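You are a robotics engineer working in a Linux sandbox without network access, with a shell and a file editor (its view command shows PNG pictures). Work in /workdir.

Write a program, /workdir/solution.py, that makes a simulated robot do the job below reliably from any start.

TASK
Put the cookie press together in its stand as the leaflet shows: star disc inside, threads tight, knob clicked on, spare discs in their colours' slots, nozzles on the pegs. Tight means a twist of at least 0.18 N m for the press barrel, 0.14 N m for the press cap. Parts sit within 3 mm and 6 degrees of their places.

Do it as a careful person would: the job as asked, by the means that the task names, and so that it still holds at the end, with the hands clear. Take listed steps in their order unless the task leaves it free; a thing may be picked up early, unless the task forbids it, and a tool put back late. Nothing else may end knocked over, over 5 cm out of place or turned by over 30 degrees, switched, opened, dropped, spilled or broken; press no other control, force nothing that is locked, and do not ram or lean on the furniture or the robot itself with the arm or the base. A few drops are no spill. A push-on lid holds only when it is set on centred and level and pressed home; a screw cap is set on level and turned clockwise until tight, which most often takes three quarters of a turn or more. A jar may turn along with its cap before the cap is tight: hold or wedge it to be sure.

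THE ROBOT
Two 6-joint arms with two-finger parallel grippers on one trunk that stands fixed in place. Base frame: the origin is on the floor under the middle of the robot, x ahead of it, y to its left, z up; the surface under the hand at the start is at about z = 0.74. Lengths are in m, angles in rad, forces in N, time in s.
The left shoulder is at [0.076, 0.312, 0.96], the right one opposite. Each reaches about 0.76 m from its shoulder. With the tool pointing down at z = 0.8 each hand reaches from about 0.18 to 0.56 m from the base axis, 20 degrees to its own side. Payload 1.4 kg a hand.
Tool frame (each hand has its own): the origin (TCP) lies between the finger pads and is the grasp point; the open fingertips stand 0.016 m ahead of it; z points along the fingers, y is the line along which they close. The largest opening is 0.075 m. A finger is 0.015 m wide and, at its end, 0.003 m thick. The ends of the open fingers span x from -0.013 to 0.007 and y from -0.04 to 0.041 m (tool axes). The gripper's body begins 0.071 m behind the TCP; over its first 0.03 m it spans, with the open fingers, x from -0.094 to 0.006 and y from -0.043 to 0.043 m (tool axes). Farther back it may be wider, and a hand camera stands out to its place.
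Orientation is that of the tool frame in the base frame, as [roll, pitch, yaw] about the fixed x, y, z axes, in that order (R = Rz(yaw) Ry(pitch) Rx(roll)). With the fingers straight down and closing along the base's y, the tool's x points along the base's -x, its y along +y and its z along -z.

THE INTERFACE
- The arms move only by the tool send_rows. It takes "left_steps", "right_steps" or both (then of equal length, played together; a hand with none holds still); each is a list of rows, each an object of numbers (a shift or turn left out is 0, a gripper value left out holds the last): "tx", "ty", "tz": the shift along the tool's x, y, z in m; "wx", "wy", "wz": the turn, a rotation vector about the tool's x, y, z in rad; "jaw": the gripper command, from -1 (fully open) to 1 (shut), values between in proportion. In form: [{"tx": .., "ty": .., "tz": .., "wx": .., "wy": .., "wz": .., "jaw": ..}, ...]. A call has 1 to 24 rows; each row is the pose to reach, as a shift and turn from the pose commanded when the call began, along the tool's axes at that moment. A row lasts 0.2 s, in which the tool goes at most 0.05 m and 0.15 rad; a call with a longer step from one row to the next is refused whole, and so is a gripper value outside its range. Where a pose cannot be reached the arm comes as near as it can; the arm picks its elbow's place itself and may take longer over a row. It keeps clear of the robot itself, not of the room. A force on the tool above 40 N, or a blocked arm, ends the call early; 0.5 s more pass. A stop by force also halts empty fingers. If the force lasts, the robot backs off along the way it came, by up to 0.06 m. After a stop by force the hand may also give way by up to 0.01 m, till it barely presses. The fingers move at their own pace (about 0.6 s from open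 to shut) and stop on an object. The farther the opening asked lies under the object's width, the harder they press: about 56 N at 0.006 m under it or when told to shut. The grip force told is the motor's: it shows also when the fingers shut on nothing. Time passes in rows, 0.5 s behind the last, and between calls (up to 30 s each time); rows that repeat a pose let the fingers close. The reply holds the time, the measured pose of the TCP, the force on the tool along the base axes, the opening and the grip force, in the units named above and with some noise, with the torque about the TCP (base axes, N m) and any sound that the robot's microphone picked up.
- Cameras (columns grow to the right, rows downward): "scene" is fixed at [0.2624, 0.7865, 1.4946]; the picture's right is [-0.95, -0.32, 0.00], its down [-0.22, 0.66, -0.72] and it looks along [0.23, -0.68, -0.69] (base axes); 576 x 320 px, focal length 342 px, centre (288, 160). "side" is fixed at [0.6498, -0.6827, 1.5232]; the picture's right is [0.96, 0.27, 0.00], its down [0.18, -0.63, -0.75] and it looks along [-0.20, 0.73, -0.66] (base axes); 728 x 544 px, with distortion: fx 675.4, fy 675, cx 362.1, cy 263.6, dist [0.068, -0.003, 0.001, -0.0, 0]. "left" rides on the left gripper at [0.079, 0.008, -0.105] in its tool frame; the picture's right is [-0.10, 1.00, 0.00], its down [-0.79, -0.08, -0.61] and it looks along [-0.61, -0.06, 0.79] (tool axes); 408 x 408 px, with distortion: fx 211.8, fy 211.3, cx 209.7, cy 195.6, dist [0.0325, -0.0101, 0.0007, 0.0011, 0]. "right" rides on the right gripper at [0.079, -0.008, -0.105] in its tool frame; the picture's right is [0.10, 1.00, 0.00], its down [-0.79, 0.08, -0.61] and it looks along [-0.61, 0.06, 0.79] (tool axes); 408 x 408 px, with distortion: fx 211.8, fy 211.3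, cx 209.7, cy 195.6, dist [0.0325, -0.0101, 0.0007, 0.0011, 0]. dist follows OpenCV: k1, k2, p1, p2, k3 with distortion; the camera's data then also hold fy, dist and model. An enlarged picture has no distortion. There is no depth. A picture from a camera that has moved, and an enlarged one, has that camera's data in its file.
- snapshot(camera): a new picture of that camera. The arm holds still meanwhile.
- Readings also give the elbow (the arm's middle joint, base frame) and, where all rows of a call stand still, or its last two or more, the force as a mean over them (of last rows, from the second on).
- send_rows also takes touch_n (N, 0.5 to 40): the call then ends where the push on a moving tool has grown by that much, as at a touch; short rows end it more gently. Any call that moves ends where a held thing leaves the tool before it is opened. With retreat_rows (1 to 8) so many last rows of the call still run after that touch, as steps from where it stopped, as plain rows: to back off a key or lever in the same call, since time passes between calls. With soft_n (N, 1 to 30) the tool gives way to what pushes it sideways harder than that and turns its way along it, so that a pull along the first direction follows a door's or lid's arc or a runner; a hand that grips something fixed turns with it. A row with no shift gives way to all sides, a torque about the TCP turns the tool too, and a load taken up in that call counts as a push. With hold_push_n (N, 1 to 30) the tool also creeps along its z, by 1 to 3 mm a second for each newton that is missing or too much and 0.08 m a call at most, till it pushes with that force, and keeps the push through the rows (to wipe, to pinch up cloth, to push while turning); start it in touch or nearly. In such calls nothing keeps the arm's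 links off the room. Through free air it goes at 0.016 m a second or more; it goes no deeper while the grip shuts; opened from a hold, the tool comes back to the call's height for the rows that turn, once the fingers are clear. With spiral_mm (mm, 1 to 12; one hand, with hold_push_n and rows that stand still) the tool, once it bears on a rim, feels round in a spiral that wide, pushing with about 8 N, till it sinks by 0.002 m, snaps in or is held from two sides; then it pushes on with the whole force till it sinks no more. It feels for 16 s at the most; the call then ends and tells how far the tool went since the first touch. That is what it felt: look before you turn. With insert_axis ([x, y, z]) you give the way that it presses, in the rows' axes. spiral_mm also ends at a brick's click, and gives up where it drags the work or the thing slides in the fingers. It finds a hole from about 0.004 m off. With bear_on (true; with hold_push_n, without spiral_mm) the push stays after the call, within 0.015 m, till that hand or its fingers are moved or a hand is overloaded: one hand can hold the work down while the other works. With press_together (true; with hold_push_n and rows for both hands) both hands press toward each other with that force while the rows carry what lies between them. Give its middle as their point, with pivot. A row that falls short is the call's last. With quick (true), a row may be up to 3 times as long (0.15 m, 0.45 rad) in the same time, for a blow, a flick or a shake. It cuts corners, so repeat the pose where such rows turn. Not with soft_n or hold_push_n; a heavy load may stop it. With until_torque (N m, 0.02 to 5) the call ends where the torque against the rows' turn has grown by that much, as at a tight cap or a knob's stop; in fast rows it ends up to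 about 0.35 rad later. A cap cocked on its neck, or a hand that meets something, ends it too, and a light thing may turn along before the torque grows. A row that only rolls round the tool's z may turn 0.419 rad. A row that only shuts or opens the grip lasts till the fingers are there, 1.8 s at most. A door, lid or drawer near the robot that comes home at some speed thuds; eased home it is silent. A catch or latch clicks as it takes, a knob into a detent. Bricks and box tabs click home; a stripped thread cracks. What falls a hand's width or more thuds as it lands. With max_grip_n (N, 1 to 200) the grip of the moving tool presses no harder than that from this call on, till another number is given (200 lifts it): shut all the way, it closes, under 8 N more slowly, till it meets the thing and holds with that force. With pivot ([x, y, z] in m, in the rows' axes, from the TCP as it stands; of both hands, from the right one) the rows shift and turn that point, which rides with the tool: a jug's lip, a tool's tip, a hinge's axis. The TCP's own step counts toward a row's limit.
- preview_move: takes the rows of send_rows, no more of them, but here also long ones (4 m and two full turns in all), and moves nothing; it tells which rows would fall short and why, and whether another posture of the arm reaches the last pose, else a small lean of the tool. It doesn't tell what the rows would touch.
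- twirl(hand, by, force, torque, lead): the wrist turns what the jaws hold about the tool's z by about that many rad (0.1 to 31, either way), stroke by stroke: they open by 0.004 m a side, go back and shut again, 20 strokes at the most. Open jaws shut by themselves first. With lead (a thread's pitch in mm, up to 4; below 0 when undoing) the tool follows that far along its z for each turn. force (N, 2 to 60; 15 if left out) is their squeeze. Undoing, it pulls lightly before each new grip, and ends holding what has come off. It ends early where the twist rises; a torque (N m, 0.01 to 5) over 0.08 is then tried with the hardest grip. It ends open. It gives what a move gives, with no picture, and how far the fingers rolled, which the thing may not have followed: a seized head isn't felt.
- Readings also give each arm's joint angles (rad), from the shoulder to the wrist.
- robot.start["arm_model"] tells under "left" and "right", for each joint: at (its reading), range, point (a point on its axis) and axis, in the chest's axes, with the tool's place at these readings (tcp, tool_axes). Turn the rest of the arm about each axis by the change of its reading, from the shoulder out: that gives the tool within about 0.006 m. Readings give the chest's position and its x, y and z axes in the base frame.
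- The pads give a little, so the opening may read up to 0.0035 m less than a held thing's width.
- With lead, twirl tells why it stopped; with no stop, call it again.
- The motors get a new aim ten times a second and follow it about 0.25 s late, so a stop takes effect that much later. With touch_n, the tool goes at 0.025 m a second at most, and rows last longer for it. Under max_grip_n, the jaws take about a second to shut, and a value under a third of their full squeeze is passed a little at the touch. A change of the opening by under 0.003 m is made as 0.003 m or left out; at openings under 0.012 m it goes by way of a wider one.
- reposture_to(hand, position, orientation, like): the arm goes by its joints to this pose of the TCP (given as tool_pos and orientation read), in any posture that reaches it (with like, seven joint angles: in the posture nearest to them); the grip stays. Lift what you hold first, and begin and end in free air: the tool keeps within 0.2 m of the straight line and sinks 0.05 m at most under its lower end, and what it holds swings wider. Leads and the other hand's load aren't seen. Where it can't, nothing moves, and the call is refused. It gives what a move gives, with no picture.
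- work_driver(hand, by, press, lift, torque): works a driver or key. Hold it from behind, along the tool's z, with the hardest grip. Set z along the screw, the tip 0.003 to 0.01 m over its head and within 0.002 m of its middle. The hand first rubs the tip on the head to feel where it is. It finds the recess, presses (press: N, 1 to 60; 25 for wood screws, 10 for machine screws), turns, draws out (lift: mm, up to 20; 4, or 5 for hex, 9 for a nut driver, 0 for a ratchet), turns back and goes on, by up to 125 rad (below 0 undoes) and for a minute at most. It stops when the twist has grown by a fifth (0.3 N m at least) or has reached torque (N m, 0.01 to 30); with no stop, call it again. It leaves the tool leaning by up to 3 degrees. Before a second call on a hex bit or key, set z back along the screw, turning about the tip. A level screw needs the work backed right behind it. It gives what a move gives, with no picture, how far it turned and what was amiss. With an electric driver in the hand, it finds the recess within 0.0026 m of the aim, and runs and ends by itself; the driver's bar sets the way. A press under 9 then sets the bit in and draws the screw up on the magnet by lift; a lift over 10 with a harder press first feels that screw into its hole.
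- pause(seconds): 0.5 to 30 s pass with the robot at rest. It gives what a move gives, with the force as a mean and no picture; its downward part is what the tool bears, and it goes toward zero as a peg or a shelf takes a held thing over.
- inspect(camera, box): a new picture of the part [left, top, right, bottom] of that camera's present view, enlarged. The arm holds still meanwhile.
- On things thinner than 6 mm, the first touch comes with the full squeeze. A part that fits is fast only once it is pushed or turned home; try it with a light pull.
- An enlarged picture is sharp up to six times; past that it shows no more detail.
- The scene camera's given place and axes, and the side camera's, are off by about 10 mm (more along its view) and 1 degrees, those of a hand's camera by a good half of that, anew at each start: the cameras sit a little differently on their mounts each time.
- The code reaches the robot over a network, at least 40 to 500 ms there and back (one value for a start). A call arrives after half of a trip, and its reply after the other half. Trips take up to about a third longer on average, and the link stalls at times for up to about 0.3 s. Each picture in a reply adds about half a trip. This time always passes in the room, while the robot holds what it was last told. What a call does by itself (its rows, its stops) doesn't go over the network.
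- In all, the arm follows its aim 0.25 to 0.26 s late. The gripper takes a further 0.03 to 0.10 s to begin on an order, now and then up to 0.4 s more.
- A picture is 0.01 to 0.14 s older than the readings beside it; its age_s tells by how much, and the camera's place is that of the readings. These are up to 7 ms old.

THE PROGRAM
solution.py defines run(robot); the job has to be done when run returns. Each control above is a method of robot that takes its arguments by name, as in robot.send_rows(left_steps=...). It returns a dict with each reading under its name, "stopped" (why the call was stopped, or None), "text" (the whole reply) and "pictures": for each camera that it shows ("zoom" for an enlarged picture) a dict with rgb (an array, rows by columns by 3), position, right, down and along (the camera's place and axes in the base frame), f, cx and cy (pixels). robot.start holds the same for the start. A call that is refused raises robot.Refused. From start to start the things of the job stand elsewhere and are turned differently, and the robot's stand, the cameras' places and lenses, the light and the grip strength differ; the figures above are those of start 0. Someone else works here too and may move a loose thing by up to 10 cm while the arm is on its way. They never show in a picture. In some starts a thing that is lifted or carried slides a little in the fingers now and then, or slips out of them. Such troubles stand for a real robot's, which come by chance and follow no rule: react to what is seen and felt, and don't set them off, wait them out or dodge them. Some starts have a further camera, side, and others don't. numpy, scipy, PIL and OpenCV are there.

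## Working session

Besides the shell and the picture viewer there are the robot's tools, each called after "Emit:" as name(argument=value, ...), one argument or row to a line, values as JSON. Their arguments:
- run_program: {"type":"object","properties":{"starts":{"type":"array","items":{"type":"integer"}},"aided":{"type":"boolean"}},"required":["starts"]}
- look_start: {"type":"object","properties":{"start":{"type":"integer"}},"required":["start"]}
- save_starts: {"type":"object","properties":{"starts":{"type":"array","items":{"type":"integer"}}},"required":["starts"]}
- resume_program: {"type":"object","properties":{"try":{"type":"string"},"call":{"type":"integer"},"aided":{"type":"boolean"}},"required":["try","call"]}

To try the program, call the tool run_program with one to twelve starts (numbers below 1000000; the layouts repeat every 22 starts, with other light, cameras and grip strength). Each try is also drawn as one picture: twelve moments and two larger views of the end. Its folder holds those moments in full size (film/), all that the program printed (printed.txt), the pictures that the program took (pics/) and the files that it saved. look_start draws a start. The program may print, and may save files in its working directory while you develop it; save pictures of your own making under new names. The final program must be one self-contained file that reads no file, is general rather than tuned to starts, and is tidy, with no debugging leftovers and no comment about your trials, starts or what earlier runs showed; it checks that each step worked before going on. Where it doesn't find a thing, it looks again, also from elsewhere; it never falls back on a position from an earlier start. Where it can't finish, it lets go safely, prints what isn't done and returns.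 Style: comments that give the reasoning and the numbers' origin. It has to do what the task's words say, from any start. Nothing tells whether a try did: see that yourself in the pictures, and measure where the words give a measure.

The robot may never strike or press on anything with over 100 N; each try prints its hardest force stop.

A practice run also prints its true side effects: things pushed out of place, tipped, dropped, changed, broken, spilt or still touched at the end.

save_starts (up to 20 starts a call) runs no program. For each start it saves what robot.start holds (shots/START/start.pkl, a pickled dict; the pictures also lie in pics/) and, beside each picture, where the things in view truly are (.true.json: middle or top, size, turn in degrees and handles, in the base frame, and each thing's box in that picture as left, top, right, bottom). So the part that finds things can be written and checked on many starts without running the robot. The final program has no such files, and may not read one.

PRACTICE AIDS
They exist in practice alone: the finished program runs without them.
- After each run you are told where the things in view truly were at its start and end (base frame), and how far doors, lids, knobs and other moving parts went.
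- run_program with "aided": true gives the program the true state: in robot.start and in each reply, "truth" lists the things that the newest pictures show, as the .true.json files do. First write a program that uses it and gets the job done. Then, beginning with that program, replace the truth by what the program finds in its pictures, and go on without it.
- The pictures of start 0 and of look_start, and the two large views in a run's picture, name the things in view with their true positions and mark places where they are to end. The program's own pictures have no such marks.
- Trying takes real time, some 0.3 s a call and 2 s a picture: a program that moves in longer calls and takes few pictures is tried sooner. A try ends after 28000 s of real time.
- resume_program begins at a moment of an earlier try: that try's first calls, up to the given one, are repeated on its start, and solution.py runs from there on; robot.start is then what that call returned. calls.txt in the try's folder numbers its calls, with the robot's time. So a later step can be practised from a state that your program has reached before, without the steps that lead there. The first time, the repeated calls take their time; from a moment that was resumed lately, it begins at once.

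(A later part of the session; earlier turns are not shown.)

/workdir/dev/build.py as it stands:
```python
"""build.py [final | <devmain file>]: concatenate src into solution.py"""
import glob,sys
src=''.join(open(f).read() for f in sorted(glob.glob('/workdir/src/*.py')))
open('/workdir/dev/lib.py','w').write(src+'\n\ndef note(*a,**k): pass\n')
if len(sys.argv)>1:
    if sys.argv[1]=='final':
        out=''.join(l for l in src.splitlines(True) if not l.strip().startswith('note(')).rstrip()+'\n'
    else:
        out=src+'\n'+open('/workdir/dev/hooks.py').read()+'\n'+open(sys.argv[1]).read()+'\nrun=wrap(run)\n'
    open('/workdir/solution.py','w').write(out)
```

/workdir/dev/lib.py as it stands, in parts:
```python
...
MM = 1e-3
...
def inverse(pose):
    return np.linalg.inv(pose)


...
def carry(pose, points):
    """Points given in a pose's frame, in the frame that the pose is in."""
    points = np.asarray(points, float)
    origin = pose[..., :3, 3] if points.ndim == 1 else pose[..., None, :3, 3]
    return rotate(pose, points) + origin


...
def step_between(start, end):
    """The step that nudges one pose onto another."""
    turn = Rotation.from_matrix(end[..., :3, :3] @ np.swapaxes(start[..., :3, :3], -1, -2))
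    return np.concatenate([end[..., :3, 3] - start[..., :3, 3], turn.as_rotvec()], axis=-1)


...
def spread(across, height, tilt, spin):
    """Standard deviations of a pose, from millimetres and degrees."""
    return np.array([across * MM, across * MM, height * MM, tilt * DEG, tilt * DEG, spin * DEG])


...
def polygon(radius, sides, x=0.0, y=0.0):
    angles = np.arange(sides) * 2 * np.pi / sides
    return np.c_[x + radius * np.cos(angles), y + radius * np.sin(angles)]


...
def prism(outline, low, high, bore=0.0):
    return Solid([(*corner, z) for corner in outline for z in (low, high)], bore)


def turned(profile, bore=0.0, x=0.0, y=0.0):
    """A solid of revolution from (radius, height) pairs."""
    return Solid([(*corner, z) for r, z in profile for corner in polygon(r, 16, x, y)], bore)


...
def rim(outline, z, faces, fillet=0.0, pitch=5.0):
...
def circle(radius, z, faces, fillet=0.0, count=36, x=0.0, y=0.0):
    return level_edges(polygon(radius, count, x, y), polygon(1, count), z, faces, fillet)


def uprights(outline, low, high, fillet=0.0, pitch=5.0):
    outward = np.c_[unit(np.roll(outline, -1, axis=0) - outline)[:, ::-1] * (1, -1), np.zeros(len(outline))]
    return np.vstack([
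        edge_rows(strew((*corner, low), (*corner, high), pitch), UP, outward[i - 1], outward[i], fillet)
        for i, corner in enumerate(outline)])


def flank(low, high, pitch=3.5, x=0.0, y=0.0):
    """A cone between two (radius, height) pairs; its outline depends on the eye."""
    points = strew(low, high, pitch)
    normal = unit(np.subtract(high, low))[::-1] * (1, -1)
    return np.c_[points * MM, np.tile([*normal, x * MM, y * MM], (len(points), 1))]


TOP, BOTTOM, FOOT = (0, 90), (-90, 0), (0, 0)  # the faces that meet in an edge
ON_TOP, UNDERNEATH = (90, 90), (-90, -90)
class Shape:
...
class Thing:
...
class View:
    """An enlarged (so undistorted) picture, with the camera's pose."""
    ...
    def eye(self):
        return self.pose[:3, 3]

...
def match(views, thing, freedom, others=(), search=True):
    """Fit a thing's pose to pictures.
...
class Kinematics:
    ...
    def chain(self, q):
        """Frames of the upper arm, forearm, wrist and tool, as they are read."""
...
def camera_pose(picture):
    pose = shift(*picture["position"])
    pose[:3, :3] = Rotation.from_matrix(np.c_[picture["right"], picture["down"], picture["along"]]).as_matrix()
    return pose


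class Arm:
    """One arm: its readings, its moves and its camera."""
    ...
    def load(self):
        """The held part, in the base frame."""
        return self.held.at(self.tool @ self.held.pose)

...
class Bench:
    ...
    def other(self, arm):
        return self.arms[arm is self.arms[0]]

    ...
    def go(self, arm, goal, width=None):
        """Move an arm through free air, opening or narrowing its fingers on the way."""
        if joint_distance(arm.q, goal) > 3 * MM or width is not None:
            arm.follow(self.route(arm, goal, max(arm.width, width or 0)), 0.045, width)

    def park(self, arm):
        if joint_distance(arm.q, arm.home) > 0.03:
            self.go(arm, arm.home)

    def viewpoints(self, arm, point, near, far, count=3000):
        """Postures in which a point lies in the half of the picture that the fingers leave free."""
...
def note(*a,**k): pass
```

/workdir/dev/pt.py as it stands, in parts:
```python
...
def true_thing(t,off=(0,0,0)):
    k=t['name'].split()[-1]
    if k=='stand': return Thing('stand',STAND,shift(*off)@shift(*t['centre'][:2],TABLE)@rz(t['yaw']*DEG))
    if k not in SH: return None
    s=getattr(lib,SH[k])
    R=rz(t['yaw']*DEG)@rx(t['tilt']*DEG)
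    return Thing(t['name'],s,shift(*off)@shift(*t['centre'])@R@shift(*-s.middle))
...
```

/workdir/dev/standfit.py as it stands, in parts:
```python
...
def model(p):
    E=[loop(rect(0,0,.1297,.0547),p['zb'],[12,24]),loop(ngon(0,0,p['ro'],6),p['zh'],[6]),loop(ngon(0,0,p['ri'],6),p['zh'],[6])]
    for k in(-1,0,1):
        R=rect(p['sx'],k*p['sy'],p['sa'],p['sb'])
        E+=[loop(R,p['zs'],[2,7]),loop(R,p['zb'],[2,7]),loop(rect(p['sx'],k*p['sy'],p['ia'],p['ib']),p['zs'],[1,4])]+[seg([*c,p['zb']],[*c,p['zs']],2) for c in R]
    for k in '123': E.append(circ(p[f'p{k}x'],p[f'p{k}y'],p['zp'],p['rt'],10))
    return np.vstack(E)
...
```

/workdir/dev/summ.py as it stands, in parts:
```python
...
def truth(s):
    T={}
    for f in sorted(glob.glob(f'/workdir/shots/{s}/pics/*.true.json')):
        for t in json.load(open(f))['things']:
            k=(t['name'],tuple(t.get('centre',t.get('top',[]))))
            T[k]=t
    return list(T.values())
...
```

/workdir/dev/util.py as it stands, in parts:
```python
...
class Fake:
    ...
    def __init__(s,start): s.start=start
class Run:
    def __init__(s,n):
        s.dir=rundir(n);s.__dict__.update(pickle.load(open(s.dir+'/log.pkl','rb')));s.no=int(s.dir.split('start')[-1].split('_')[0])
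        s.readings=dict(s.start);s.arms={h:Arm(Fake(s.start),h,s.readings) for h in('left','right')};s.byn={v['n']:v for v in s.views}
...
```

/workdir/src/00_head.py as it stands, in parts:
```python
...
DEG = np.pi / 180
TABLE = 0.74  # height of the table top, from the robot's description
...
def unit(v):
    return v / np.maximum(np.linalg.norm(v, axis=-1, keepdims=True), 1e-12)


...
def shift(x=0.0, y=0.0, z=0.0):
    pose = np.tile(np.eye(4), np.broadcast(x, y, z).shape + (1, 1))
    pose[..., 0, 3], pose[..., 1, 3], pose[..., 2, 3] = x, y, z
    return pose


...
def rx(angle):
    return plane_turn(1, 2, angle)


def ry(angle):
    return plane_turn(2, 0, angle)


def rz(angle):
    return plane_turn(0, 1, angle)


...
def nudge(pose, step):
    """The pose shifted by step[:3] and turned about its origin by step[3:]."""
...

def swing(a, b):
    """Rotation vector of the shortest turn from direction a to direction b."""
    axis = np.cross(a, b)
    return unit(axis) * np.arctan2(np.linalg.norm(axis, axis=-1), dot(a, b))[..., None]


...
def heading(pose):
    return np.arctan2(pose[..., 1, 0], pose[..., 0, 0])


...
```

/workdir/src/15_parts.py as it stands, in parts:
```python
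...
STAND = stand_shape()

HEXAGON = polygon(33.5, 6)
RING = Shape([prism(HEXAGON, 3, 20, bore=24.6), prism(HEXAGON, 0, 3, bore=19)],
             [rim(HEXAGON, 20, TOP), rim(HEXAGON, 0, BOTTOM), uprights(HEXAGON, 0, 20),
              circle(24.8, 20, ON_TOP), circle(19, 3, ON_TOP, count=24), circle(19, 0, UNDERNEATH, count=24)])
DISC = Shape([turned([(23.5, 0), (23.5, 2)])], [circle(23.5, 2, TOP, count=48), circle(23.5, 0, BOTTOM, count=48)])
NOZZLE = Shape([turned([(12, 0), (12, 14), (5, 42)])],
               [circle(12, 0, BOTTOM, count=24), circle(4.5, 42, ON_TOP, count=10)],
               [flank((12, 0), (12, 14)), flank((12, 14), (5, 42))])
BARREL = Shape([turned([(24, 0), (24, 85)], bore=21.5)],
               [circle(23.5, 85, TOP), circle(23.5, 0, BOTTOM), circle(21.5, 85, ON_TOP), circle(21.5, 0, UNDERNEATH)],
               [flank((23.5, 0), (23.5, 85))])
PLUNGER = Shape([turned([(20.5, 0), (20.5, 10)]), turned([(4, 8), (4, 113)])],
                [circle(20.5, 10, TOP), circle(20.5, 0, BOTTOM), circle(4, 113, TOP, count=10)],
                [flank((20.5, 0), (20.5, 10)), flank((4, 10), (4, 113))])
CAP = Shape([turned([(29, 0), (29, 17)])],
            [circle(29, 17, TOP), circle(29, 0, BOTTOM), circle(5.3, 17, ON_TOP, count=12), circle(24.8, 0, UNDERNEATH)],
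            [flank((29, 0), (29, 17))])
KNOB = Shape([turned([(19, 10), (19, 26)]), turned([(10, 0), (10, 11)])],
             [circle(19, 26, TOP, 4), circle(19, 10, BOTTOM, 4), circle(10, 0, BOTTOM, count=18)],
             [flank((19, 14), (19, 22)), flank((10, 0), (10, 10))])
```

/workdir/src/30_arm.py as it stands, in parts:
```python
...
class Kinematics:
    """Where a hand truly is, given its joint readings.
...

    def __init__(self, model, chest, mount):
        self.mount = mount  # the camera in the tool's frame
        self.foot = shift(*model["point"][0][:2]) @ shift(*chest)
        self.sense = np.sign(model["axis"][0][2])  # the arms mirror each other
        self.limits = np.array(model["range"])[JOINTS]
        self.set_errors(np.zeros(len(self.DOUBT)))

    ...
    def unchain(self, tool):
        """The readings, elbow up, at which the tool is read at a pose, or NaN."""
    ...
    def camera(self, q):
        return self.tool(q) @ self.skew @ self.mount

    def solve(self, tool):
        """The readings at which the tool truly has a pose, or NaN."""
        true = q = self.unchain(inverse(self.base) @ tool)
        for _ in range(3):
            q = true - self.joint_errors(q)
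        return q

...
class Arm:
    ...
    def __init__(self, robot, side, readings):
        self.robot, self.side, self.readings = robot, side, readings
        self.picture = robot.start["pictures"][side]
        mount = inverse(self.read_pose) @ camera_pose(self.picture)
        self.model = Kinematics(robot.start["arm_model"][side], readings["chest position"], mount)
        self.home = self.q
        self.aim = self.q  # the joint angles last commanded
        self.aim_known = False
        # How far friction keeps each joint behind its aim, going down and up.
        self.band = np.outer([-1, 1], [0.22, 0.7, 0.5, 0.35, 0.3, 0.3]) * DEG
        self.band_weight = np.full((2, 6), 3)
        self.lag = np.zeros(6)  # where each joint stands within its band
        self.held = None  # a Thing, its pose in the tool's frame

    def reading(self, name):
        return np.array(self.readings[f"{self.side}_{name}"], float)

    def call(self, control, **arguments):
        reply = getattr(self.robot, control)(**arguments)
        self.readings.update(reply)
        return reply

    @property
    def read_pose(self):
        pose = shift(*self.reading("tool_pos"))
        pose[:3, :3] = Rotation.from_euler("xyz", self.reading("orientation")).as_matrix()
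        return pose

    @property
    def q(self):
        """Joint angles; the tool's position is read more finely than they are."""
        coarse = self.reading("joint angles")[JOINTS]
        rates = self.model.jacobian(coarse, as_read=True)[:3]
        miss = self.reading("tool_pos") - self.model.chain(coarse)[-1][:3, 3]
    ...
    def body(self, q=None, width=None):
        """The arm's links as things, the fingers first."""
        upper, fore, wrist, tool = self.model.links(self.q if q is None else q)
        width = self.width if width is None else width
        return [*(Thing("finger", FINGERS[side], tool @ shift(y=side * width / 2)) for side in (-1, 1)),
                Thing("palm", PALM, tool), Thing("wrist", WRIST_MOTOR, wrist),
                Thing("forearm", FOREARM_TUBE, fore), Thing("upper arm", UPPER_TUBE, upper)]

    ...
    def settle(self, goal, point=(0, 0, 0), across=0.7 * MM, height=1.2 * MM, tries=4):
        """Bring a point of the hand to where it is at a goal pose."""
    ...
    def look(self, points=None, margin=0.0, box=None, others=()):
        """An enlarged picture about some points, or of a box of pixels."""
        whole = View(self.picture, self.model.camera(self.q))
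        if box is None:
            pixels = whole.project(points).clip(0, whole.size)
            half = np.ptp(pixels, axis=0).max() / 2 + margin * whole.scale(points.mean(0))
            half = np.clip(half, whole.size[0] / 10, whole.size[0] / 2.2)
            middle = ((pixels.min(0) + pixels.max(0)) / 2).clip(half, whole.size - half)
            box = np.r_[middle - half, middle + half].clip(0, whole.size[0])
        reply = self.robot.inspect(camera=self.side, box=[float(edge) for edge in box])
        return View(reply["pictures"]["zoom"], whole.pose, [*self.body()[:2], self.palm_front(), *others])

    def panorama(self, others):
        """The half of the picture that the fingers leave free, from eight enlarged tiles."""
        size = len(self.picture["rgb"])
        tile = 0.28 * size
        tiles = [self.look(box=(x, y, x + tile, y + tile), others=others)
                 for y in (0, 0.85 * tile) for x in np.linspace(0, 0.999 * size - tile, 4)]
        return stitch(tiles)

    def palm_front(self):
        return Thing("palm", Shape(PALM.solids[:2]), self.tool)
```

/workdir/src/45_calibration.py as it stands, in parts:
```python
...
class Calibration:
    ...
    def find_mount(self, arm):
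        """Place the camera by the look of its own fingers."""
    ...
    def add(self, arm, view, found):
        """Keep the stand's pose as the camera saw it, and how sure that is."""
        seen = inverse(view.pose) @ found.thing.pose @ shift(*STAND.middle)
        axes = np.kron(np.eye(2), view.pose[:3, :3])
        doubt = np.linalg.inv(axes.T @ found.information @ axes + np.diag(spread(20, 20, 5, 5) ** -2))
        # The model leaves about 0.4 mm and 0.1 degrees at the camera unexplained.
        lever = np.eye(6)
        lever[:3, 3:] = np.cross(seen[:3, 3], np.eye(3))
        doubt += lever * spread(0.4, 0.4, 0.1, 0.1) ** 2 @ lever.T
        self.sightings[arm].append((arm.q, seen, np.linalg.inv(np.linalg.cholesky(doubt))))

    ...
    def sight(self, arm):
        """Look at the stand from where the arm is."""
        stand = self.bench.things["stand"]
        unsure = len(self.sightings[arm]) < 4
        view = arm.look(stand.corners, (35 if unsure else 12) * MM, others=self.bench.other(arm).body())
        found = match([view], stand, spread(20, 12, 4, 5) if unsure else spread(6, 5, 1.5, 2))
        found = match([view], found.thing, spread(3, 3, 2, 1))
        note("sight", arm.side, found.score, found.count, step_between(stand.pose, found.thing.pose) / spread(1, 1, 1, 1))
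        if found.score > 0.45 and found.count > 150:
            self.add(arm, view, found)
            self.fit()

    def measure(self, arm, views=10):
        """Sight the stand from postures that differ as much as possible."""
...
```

View /workdir/dev/m.png

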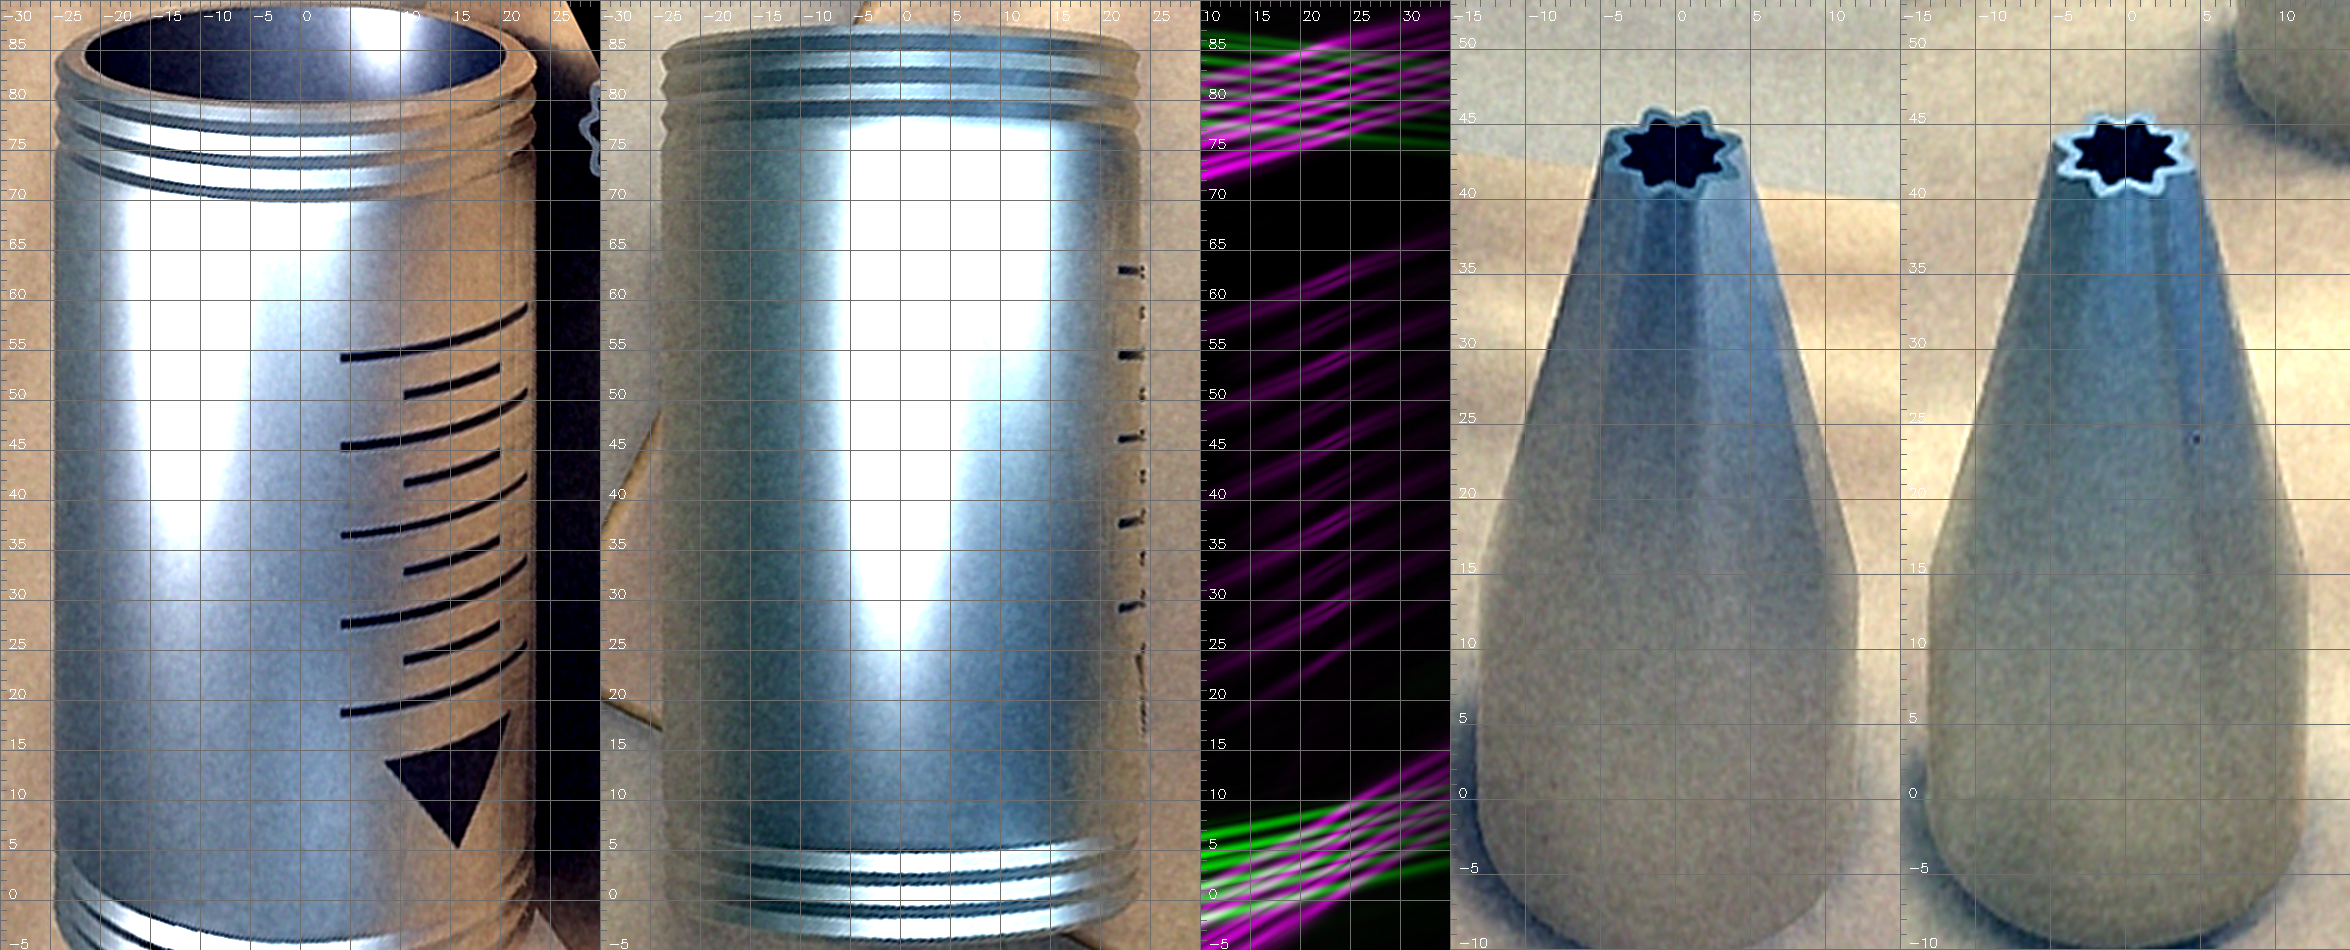

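```bash
cd /workdir/dev && cat > t11.py <<'E'
from pt import *
r=Run(10)
p=r.start['pictures']['left'];print({k:(np.array(v).tolist()) for k,v in p.items() if k!='rgb'})
print({k:v for k,v in r.start.items() if k.startswith('left')})
print([l for l in r.log if l[1]=='inspect'][5][3].keys(),[l for l in r.log if l[1]=='inspect'][5][3]['text'])
for s in (0,1,2,3):
  st=pickle.load(open(f'../shots/{s}/start.pkl','rb'))
  for h in('left','right'):
    a=Arm(Fake(st),h,dict(st));m=inverse(a.model.chain(a.q)[-1])@camera_pose(a.picture)
    print(s,h,step_between(np.eye(4),m)/spread(1,1,1,1),step_between(m,a.model.mount)/spread(1,1,1,1))
for s in range(22):
    t=[t for t in truth(s) if 'stand' in t['name']][0];P=true_thing(t).pose
    d=lambda p:'%.2f/%.2f'%tuple(np.hypot(*(carry(P,np.r_[p,0]*MM)[:2]-(.06,y))) for y in(.3,-.3))
    print(s,int(t['yaw']),'c',d((0,0)),'slot',d((88,0)),'peg',d((-100,0)),end=' | ' if s%2==0 else '\n')
E
python3 t11.py; ls ../runs/010_start2/pics | head -5; cat ../runs/010_start2/pics/$(ls ../runs/010_start2/pics | grep zoom.json | head -1)
```

```text
{'position': [0.1925, 0.455, 1.097], 'right': [0.0954, 0.9954, 0.0099], 'down': [0.7883, -0.0816, 0.6099], 'along': [0.6079, -0.0503, -0.7925], 'f': 211.8, 'cx': 209.7, 'cy': 195.6, 'fy': 211.3, 'dist': [0.0325, -0.0101, 0.0007, 0.0011, 0.0], 'model': 'radial', 'age_s': 0.025}
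{'left_tool_pos': [0.271, 0.4474, 0.9913], 'left_orientation': [3.131, -0.003, -3.14], 'left_wrist_force': [0.5, -0.4, 0.4], 'left_torque': [0.0, 0.02, 0.0], 'left_gripper_width': 0.075, 'left_gripper_force': 0.2, 'left_joint angles': [-0.518, 0.084, 0.0, 1.695, 1.361, 1.581, -0.517], 'left_elbow': [0.0961, 0.3211, 1.2228]}
dict_keys(['stopped', 'text', '3.60 times; it has an f, cx and cy of its own', 'truth']) 3.60 times; it has an f, cx and cy of its own
0 left [  77.79     7.392 -105.638  -28.438  -31.431   91.678] [ 0.025 -0.02   0.166 -0.001 -0.034 -0.04 ]
0 right [  79.287   -7.546 -105.077  -30.63   -27.756   81.047] [ 0.2   -0.041  0.097  0.033 -0.045 -0.029]
1 left [  78.693    6.628 -105.809  -28.46   -31.355   91.858] [-0.101 -0.068 -0.117  0.07   0.065 -0.14 ]
1 right [  79.481   -7.555 -104.799  -30.543  -27.718   81.173] [ 0.042 -0.123 -0.004  0.044 -0.01  -0.102]
2 left [  78.931    8.782 -105.417  -28.539  -31.423   91.709] [-0.127  0.06   0.041  0.031  0.031  0.011]
2 right [  79.316   -7.968 -104.532  -30.644  -27.786   80.99 ] [-0.195  0.047 -0.024  0.035  0.065 -0.001]
3 left [  79.963    6.363 -105.784  -28.405  -31.397   91.731] [-0.087  0.081  0.018  0.069  0.023  0.007]
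3 right [  78.991   -7.299 -104.791  -30.536  -27.739   80.999] [ 0.032  0.096  0.044 -0.014  0.004  0.097]
0 25 c 0.45/0.58 slot 0.51/0.66 peg 0.39/0.48 | 1 -94 c 0.58/0.64 slot 0.62/0.59 peg 0.56/0.70
2 15 c 0.45/0.52 slot 0.52/0.59 peg 0.39/0.43 | 3 -27 c 0.48/0.61 slot 0.56/0.64 peg 0.38/0.58
4 -52 c 0.44/0.57 slot 0.52/0.56 peg 0.35/0.59 | 5 -163 c 0.53/0.51 slot 0.48/0.42 peg 0.59/0.60
6 104 c 0.53/0.69 slot 0.49/0.74 peg 0.58/0.65 | 7 142 c 0.50/0.60 slot 0.42/0.59 peg 0.60/0.63
8 135 c 0.54/0.60 slot 0.46/0.60 peg 0.64/0.63 | 9 29 c 0.46/0.55 slot 0.51/0.63 peg 0.42/0.45
10 -6 c 0.54/0.50 slot 0.61/0.58 peg 0.46/0.43 | 11 142 c 0.49/0.58 slot 0.41/0.57 peg 0.59/0.60
12 5 c 0.50/0.54 slot 0.57/0.61 peg 0.42/0.46 | 13 -120 c 0.53/0.65 slot 0.52/0.57 peg 0.56/0.75
14 -160 c 0.43/0.64 slot 0.36/0.56 peg 0.51/0.73 | 15 166 c 0.45/0.54 slot 0.37/0.49 peg 0.55/0.60
16 -2 c 0.54/0.58 slot 0.62/0.65 peg 0.46/0.50 | 17 -83 c 0.51/0.59 slot 0.57/0.55 peg 0.47/0.65
18 104 c 0.49/0.66 slot 0.46/0.71 peg 0.55/0.62 | 19 -174 c 0.45/0.54 slot 0.38/0.47 peg 0.54/0.62
20 -10 c 0.50/0.56 slot 0.58/0.62 peg 0.40/0.50 | 21 30 c 0.54/0.49 slot 0.57/0.57 peg 0.51/0.39
000_left.json
000_left.png
000_right.json
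000_right.png
000_scene.json
{"position": [0.1925, 0.4549, 1.097], "right": [0.0957, 0.9954, 0.0102], "down": [0.7883, -0.082, 0.6099], "along": [0.6079, -0.0503, -0.7925], "f": 285.8, "cx": 203.0, "cy": 177.2, "age_s": 0.045}
```

```bash
cd /workdir && python3 - <<'E'
import re
p='src/15_parts.py';s=open(p).read()
s=s[:s.index('\nHEXAGON')]+'''
HEXAGON = polygon(33.5, 6)
RING = Shape([prism(HEXAGON, 3, 20, bore=26.6), prism(HEXAGON, 0, 4, bore=19.3)],
             [rim(HEXAGON, 20, TOP, 0.5), rim(HEXAGON, 0, BOTTOM, 0.5), uprights(HEXAGON, 0, 20, 2.1),
              circle(26.6, 20, ON_TOP), circle(19.3, 3.5, ON_TOP, count=24), circle(19.3, 0, UNDERNEATH)])
DISC = Shape([turned([(23.5, 0), (23.5, 2)])],
             [circle(23.5, 2, TOP, 0.4, count=48), circle(23.5, 0, BOTTOM, 0.4, count=48)])
NOZZLE = Shape([turned([(12.5, 0), (12.5, 13), (4.8, 42)])],
               [circle(12.5, 0, BOTTOM, count=24), circle(12.5, 13, (0, 15), 3, count=24),
                circle(3.2, 42, ON_TOP, count=8)],
               [flank((12.5, 0), (12.5, 13)), flank((12.5, 13), (4.8, 42))])
BARREL = Shape([turned([(24, 0), (24, 85)], bore=21.3)],
               [circle(23.3, 85, TOP), circle(23.3, 0, BOTTOM), circle(21.3, 85, ON_TOP), circle(21.3, 0, UNDERNEATH),
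                *(circle(23.7, z, FOOT, count=24) for z in (4.5, 9, 76, 80.5))],
               [flank((24, 8), (24, 77), 5)])
PLUNGER = Shape([turned([(20.5, 0), (20.5, 10)]), turned([(4.2, 8), (4.2, 113)])],
                [circle(20.5, 10, TOP), circle(20.5, 0, BOTTOM), circle(3.4, 113, TOP, count=10)],
                [flank((20.5, 0), (20.5, 10)), flank((4.2, 10), (4.2, 112))])
CAP = Shape([turned([(29, 0), (29, 15), (27.2, 17)])],
            [circle(27.2, 17, ON_TOP), circle(28.8, 15.5, (0, 45)), circle(28.8, 0, BOTTOM),
             circle(5.3, 17, ON_TOP, count=16), circle(26.6, 0, UNDERNEATH)],
            [flank((28.8, 0), (28.8, 15.5))])
KNOB = Shape([turned([(16, 10), (19, 13), (19, 22), (17.8, 24.8), (15, 26)]), turned([(10, 0), (10, 11)])],
             [circle(19, 26, TOP, 4), circle(19, 10, BOTTOM, 3), circle(10, 0, BOTTOM, count=18)],
             [flank((19, 13), (19, 22)), flank((10, 0), (10, 10))])

'''
open(p,'w').write(s)
p='src/30_arm.py';s=open(p).read()
s=s.replace('''        mount = inverse(self.read_pose) @ camera_pose(self.picture)
        self.model = Kinematics(robot.start["arm_model"][side], readings["chest position"], mount)
''','''        self.model = Kinematics(robot.start["arm_model"][side], readings["chest position"])
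        self.given_mount = inverse(self.model.chain(self.q)[-1]) @ camera_pose(self.picture)
        self.model.mount = self.given_mount
''')
s=s.replace('''    def __init__(self, model, chest, mount):
        self.mount = mount  # the camera''','''    def __init__(self, model, chest):
        self.mount = np.eye(4)  # the camera''')
s=re.sub(r'    @property\n    def read_pose.*?return pose\n\n','',s,flags=re.S)
s=s.replace('''        reply = self.robot.inspect(camera=self.side, box=[float(edge) for edge in box])
        return View(reply["pictures"]["zoom"], whole.pose, [*self.body()[:2], self.palm_front(), *others])
''','''        picture = self.robot.inspect(camera=self.side, box=[float(edge) for edge in box])["pictures"]["zoom"]
        # The picture's pose is the freshest and finest reading of the arm.
        pose = camera_pose(picture) @ inverse(self.given_mount)
        self.readings[f"{self.side}_tool_pos"] = pose[:3, 3]
        self.readings[f"{self.side}_joint angles"] = np.insert(self.model.unchain(pose), 2, 0)
        return View(picture, self.model.camera(self.q), [*self.body()[:2], self.palm_front(), *others])
''')
open(p,'w').write(s)
p='src/45_calibration.py';s=open(p).read()
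s=s.replace('''        unsure = len(self.sightings[arm]) < 4
        view = arm.look(stand.corners, (35 if unsure else 12) * MM, others=self.bench.other(arm).body())
        found = match([view], stand, spread(20, 12, 4, 5) if unsure else spread(6, 5, 1.5, 2))
        found = match([view], found.thing, spread(3, 3, 2, 1))
''','''        doubt = max(1.0, 5 * 0.6 ** len(self.sightings[arm]))
        view = arm.look(stand.corners, 12 * MM * doubt, others=self.bench.other(arm).body())
        found = match([view], stand, about(view.eye - stand.middle) * spread(3, 3, 0.9, 0.9) * doubt)
        found = match([view], found.thing, spread(3, 3, 2, 1))
''')
s=s.replace('''        lever = np.eye(6)
        lever[:3, 3:] = np.cross(seen[:3, 3], np.eye(3))
''','''        lever = about(-seen[:3, 3])
''')
open(p,'w').write(s)
p='src/00_head.py';s=open(p).read()
s=s.replace('''def swing(''','''def about(pivot):
    """Matrix from a step that turns about a pivot to the same step about the origin."""
    matrix = np.eye(6)
    matrix[:3, 3:] = np.cross(np.eye(3), pivot)
    return matrix


def swing(''')
open(p,'w').write(s)
E
cat > dev/m1.py <<'E'
import sys;sys.path.insert(0,'/workdir/dev')
from summ import truth as saved_truth
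EXTRA={}
def layout(robot):
    st=[t for t in robot.start['truth'] if 'stand' in t['name']][0]
    for s in range(22):
        T=saved_truth(s);u=[t for t in T if 'stand' in t['name']][0]
        if np.allclose(u['centre'],st['centre'],atol=.002): return T
def run(robot):
    global TAG
    T=layout(robot);EXTRA['T']=T
    st=[t for t in T if 'stand' in t['name']][0]
    b=Bench(robot);b.things['stand']=Thing('stand',STAND,shift(*st['centre'][:2],TABLE)@rz(st['yaw']*DEG))
    c=Calibration(b)
    for a in b.arms:
        sg=1 if a.side=='left' else -1
        TAG='mount';c.find_mount(a)
        for y in (.44,.12):
            cam=shift(.19,sg*y,1.14)@ry(-57*DEG)@rz(np.pi/2)@rx(np.pi)
            q=a.model.solve(cam@inverse(a.model.mount))
            b.go(a,q,0.);TAG="pan";a.panorama(b.other(a).body())
        TAG='cal';c.measure(a)
        note('stand',b.things['stand'].pose[:3,3],heading(b.things['stand'].pose)/DEG,st)
        for k in range(4):
            g=nudge(a.tool,np.r_[b.random.normal(size=3)*(.01 if k<2 else .002),0,0,0]);note('test');a.settle(g)
        off=b.things['stand'].pose[:3,3]-(*st['centre'][:2],TABLE)
        for t in T:
            if 'size' not in t or t['size'][0]>.1 or (t['centre'][1]>st['centre'][1])!=(sg>0): continue
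            if 'disc' in t['name'] or 'nozzle' in t['name'] and t['tilt']<5: continue
            p=np.array(t['centre'])+off;ch=b.viewpoints(a,p,.2,.33,8000)
            if not len(ch): note('no view',t['name']);continue
            e=unit(a.model.camera(ch)[:,:3,3]-p);i=e[:,2].argmin();j=(e@e[i]).argmin()
            for i in (i,j):
                b.go(a,ch[i]);TAG=(t['name'],t['centre']);a.look(p[None],max(t['size'])/2+.015)
        b.park(a)
    EXTRA['sight']={a.side:c.sightings[a] for a in b.arms};EXTRA['stand']=b.things['stand'].pose
    EXTRA['errors']={a.side:a.model.errors for a in b.arms}
E
python3 - <<'E'
import sys;sys.path.insert(0,'/workdir/dev')
from util import *
p=np.array([.1,.2,.3]);w=np.array([.001,.002,-.001])
print(about(p)@np.r_[0,0,0,w]*1000,np.cross(w,-p)*1000)
E
python3 dev/build.py dev/m1.py
```

```text
[-0.8  0.4  0.   1.   2.  -1. ] [-0.8  0.4  0. ]
```

Emit:
run_program(
  starts=[3,5,7,13],
  aided=true,
)

```text
start 3: the program ran to its end; ended at 229 s after 142 calls; force stops 0; side effects: none; picture: runs/016_start3/film.png
truly, at the start (base frame, m): cookie press stand middle [0.501, 0.12, 0.756], turned -27.0 degrees; six-sided press ring middle [0.478, 0.355, 0.76], turned -140.0 degrees; star disc middle [0.474, -0.235, 0.761], turned 114.0 degrees; heart disc middle [0.524, -0.229, 0.773], turned 94.0 degrees; flower disc middle [0.603, -0.223, 0.773], turned 94.0 degrees; bar disc middle [0.563, -0.226, 0.773], turned 94.0 degrees; press plunger middle [0.335, -0.086, 0.753], turned 106.0 degrees; icing nozzle middle [0.675, 0.384, 0.75], turned 128.0 degrees; icing nozzle middle [0.545, 0.451, 0.771], turned 3.0 degrees; icing nozzle middle [0.436, 0.441, 0.771], turned -34.0 degrees; press barrel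 middle [0.608, 0.451, 0.774], turned -130.0 degrees; press cap middle [0.575, 0.293, 0.756], turned -164.0 degrees; press knob middle [0.517, -0.11, 0.763], turned -125.0 degrees; slotted drying board middle [0.54, -0.172, 0.752], turned -86.0 degrees; plain drying board middle [0.509, 0.408, 0.745], turned -100.0 degrees; striped tea towel middle [0.57, -0.38, 0.763], its own corners [[0.57, -0.412, 0.741], [0.68, -0.32, 0.749], [0.567, -0.325, 0.779], [0.414, -0.469, 0.741]], 21% lying open
truly, at the end (base frame, m): cookie press stand middle [0.501, 0.12, 0.756], turned -27.0 degrees; six-sided press ring middle [0.478, 0.355, 0.76], turned -140.0 degrees; star disc middle [0.474, -0.235, 0.761], turned 114.0 degrees; heart disc middle [0.524, -0.229, 0.773], turned 94.0 degrees; flower disc middle [0.603, -0.223, 0.773], turned 94.0 degrees; bar disc middle [0.563, -0.226, 0.773], turned 94.0 degrees; press plunger middle [0.335, -0.086, 0.753], turned 106.0 degrees; icing nozzle middle [0.675, 0.384, 0.75], turned 128.0 degrees; icing nozzle middle [0.545, 0.451, 0.771], turned 3.0 degrees; icing nozzle middle [0.436, 0.441, 0.771], turned -34.0 degrees; press barrel middle [0.608, 0.451, 0.774], turned -130.0 degrees; press cap middle [0.575, 0.293, 0.756], turned -164.0 degrees; press knob middle [0.517, -0.11, 0.763], turned -125.0 degrees; slotted drying board middle [0.54, -0.172, 0.752], turned -86.0 degrees; plain drying board middle [0.509, 0.408, 0.745], turned -100.0 degrees; striped tea towel middle [0.57, -0.38, 0.763], its own corners [[0.57, -0.412, 0.741], [0.68, -0.32, 0.749], [0.567, -0.325, 0.779], [0.414, -0.469, 0.741]], 21% lying open

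start 5: the program ran to its end; ended at 233 s after 139 calls; force stops 0; side effects: none; picture: runs/016_start5/film.png
truly, at the start (base frame, m): cookie press stand middle [0.48, -0.015, 0.756], turned -163.0 degrees; six-sided press ring middle [0.47, 0.237, 0.76], turned 102.0 degrees; star disc middle [0.413, -0.325, 0.761], turned 111.0 degrees; heart disc middle [0.463, -0.321, 0.773], turned 91.0 degrees; flower disc middle [0.543, -0.32, 0.773], turned 91.0 degrees; bar disc middle [0.503, -0.321, 0.773], turned 91.0 degrees; press plunger middle [0.449, -0.222, 0.806], turned -162.0 degrees; icing nozzle middle [0.487, 0.363, 0.771], turned -143.0 degrees; icing nozzle middle [0.449, 0.309, 0.771], turned -135.0 degrees; icing nozzle middle [0.657, 0.237, 0.75], turned -101.0 degrees; press barrel middle [0.604, 0.406, 0.773], turned 88.0 degrees; press cap middle [0.624, 0.326, 0.758], turned 13.0 degrees; press knob middle [0.586, -0.359, 0.763], turned 39.0 degrees; slotted drying board middle [0.482, -0.266, 0.752], turned -89.0 degrees; plain drying board middle [0.528, 0.295, 0.745], turned -90.0 degrees; striped tea towel middle [0.57, -0.48, 0.763], its own corners [[0.57, -0.512, 0.741], [0.68, -0.42, 0.749], [0.567, -0.425, 0.779], [0.414, -0.569, 0.741]], 21% lying open
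truly, at the end (base frame, m): cookie press stand middle [0.48, -0.015, 0.756], turned -163.0 degrees; six-sided press ring middle [0.47, 0.237, 0.76], turned 102.0 degrees; star disc middle [0.413, -0.325, 0.761], turned 111.0 degrees; heart disc middle [0.463, -0.321, 0.773], turned 91.0 degrees; flower disc middle [0.543, -0.32, 0.773], turned 91.0 degrees; bar disc middle [0.503, -0.321, 0.773], turned 91.0 degrees; press plunger middle [0.449, -0.222, 0.806], turned -162.0 degrees; icing nozzle middle [0.487, 0.363, 0.771], turned -143.0 degrees; icing nozzle middle [0.449, 0.309, 0.771], turned -135.0 degrees; icing nozzle middle [0.657, 0.237, 0.75], turned -101.0 degrees; press barrel middle [0.604, 0.406, 0.773], turned 88.0 degrees; press cap middle [0.624, 0.326, 0.758], turned 13.0 degrees; press knob middle [0.586, -0.359, 0.763], turned 39.0 degrees; slotted drying board middle [0.482, -0.266, 0.752], turned -89.0 degrees; plain drying board middle [0.528, 0.295, 0.745], turned -90.0 degrees; striped tea towel middle [0.57, -0.48, 0.763], its own corners [[0.57, -0.512, 0.741], [0.68, -0.42, 0.749], [0.567, -0.425, 0.779], [0.414, -0.569, 0.741]], 21% lying open

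start 7: the program ran to its end; ended at 196 s after 136 calls; force stops 0; side effects: none; picture: runs/016_start7/film.png
truly, at the start (base frame, m): cookie press stand middle [0.519, 0.092, 0.756], turned 142.0 degrees; six-sided press ring middle [0.427, 0.298, 0.76], turned -156.0 degrees; star disc middle [0.475, -0.267, 0.761], turned 114.0 degrees; heart disc middle [0.524, -0.26, 0.773], turned 94.0 degrees; flower disc middle [0.604, -0.255, 0.773], turned 94.0 degrees; bar disc middle [0.564, -0.258, 0.773], turned 94.0 degrees; press plunger middle [0.634, -0.106, 0.806], turned 5.0 degrees; icing nozzle middle [0.439, 0.513, 0.75], turned 167.0 degrees; icing nozzle middle [0.427, 0.398, 0.771], turned 4.0 degrees; icing nozzle middle [0.527, 0.427, 0.771], turned 96.0 degrees; press barrel middle [0.613, 0.437, 0.774], turned -165.0 degrees; press cap middle [0.581, 0.316, 0.758], turned -41.0 degrees; press knob middle [0.429, -0.037, 0.753], turned 71.0 degrees; striped tea towel middle [0.57, -0.43, 0.763], its own corners [[0.57, -0.462, 0.741], [0.68, -0.37, 0.749], [0.567, -0.375, 0.779], [0.414, -0.519, 0.741]], 21% lying open; plain drying board middle [0.528, 0.345, 0.745], turned -90.0 degrees; slotted drying board middle [0.541, -0.204, 0.752], turned -86.0 degrees
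truly, at the end (base frame, m): cookie press stand middle [0.519, 0.092, 0.756], turned 142.0 degrees; six-sided press ring middle [0.427, 0.298, 0.76], turned -156.0 degrees; star disc middle [0.475, -0.267, 0.761], turned 114.0 degrees; heart disc middle [0.524, -0.26, 0.773], turned 94.0 degrees; flower disc middle [0.604, -0.255, 0.773], turned 94.0 degrees; bar disc middle [0.564, -0.258, 0.773], turned 94.0 degrees; press plunger middle [0.634, -0.106, 0.806], turned 5.0 degrees; icing nozzle middle [0.439, 0.513, 0.75], turned 167.0 degrees; icing nozzle middle [0.427, 0.398, 0.771], turned 4.0 degrees; icing nozzle middle [0.527, 0.427, 0.771], turned 96.0 degrees; press barrel middle [0.613, 0.437, 0.774], turned -165.0 degrees; press cap middle [0.581, 0.316, 0.758], turned -41.0 degrees; press knob middle [0.429, -0.037, 0.753], turned 71.0 degrees; striped tea towel middle [0.57, -0.43, 0.763], its own corners [[0.57, -0.462, 0.741], [0.68, -0.37, 0.749], [0.567, -0.375, 0.779], [0.414, -0.519, 0.741]], 21% lying open; plain drying board middle [0.528, 0.345, 0.745], turned -90.0 degrees; slotted drying board middle [0.541, -0.204, 0.752], turned -86.0 degrees

start 13: the program ran to its end; ended at 186 s after 132 calls; force stops 0; side effects: none; picture: runs/016_start13/film.png
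truly, at the start (base frame, m): cookie press stand middle [0.56, 0.117, 0.756], turned -120.0 degrees; six-sided press ring middle [0.529, 0.397, 0.76], turned -33.0 degrees; star disc middle [0.463, -0.225, 0.761], turned 113.0 degrees; heart disc middle [0.513, -0.22, 0.773], turned 93.0 degrees; flower disc middle [0.593, -0.216, 0.773], turned 93.0 degrees; bar disc middle [0.553, -0.218, 0.773], turned 93.0 degrees; press plunger middle [0.328, -0.102, 0.753], turned 133.0 degrees; icing nozzle middle [0.573, 0.302, 0.771], turned 115.0 degrees; icing nozzle middle [0.599, 0.547, 0.75], turned 43.0 degrees; icing nozzle middle [0.436, 0.484, 0.771], turned 77.0 degrees; press barrel middle [0.515, 0.51, 0.772], turned 95.0 degrees; press cap middle [0.638, 0.403, 0.757], turned 130.0 degrees; press knob middle [0.619, -0.122, 0.763], turned 6.0 degrees; plain drying board middle [0.528, 0.395, 0.745], turned -90.0 degrees; striped tea towel middle [0.57, -0.38, 0.763], its own corners [[0.57, -0.412, 0.741], [0.68, -0.32, 0.749], [0.567, -0.325, 0.779], [0.414, -0.469, 0.741]], 21% lying open; slotted drying board middle [0.531, -0.164, 0.752], turned -87.0 degrees
truly, at the end (base frame, m): cookie press stand middle [0.56, 0.117, 0.756], turned -120.0 degrees; six-sided press ring middle [0.529, 0.397, 0.76], turned -33.0 degrees; star disc middle [0.463, -0.225, 0.761], turned 113.0 degrees; heart disc middle [0.513, -0.22, 0.773], turned 93.0 degrees; flower disc middle [0.593, -0.216, 0.773], turned 93.0 degrees; bar disc middle [0.553, -0.218, 0.773], turned 93.0 degrees; press plunger middle [0.328, -0.102, 0.753], turned 133.0 degrees; icing nozzle middle [0.573, 0.302, 0.771], turned 115.0 degrees; icing nozzle middle [0.599, 0.547, 0.75], turned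 43.0 degrees; icing nozzle middle [0.436, 0.484, 0.771], turned 77.0 degrees; press barrel middle [0.515, 0.51, 0.772], turned 95.0 degrees; press cap middle [0.638, 0.403, 0.757], turned 130.0 degrees; press knob middle [0.619, -0.122, 0.763], turned 6.0 degrees; plain drying board middle [0.528, 0.395, 0.745], turned -90.0 degrees; striped tea towel middle [0.57, -0.38, 0.763], its own corners [[0.57, -0.412, 0.741], [0.68, -0.32, 0.749], [0.567, -0.325, 0.779], [0.414, -0.469, 0.741]], 21% lying open; slotted drying board middle [0.531, -0.164, 0.752], turned -87.0 degrees
```

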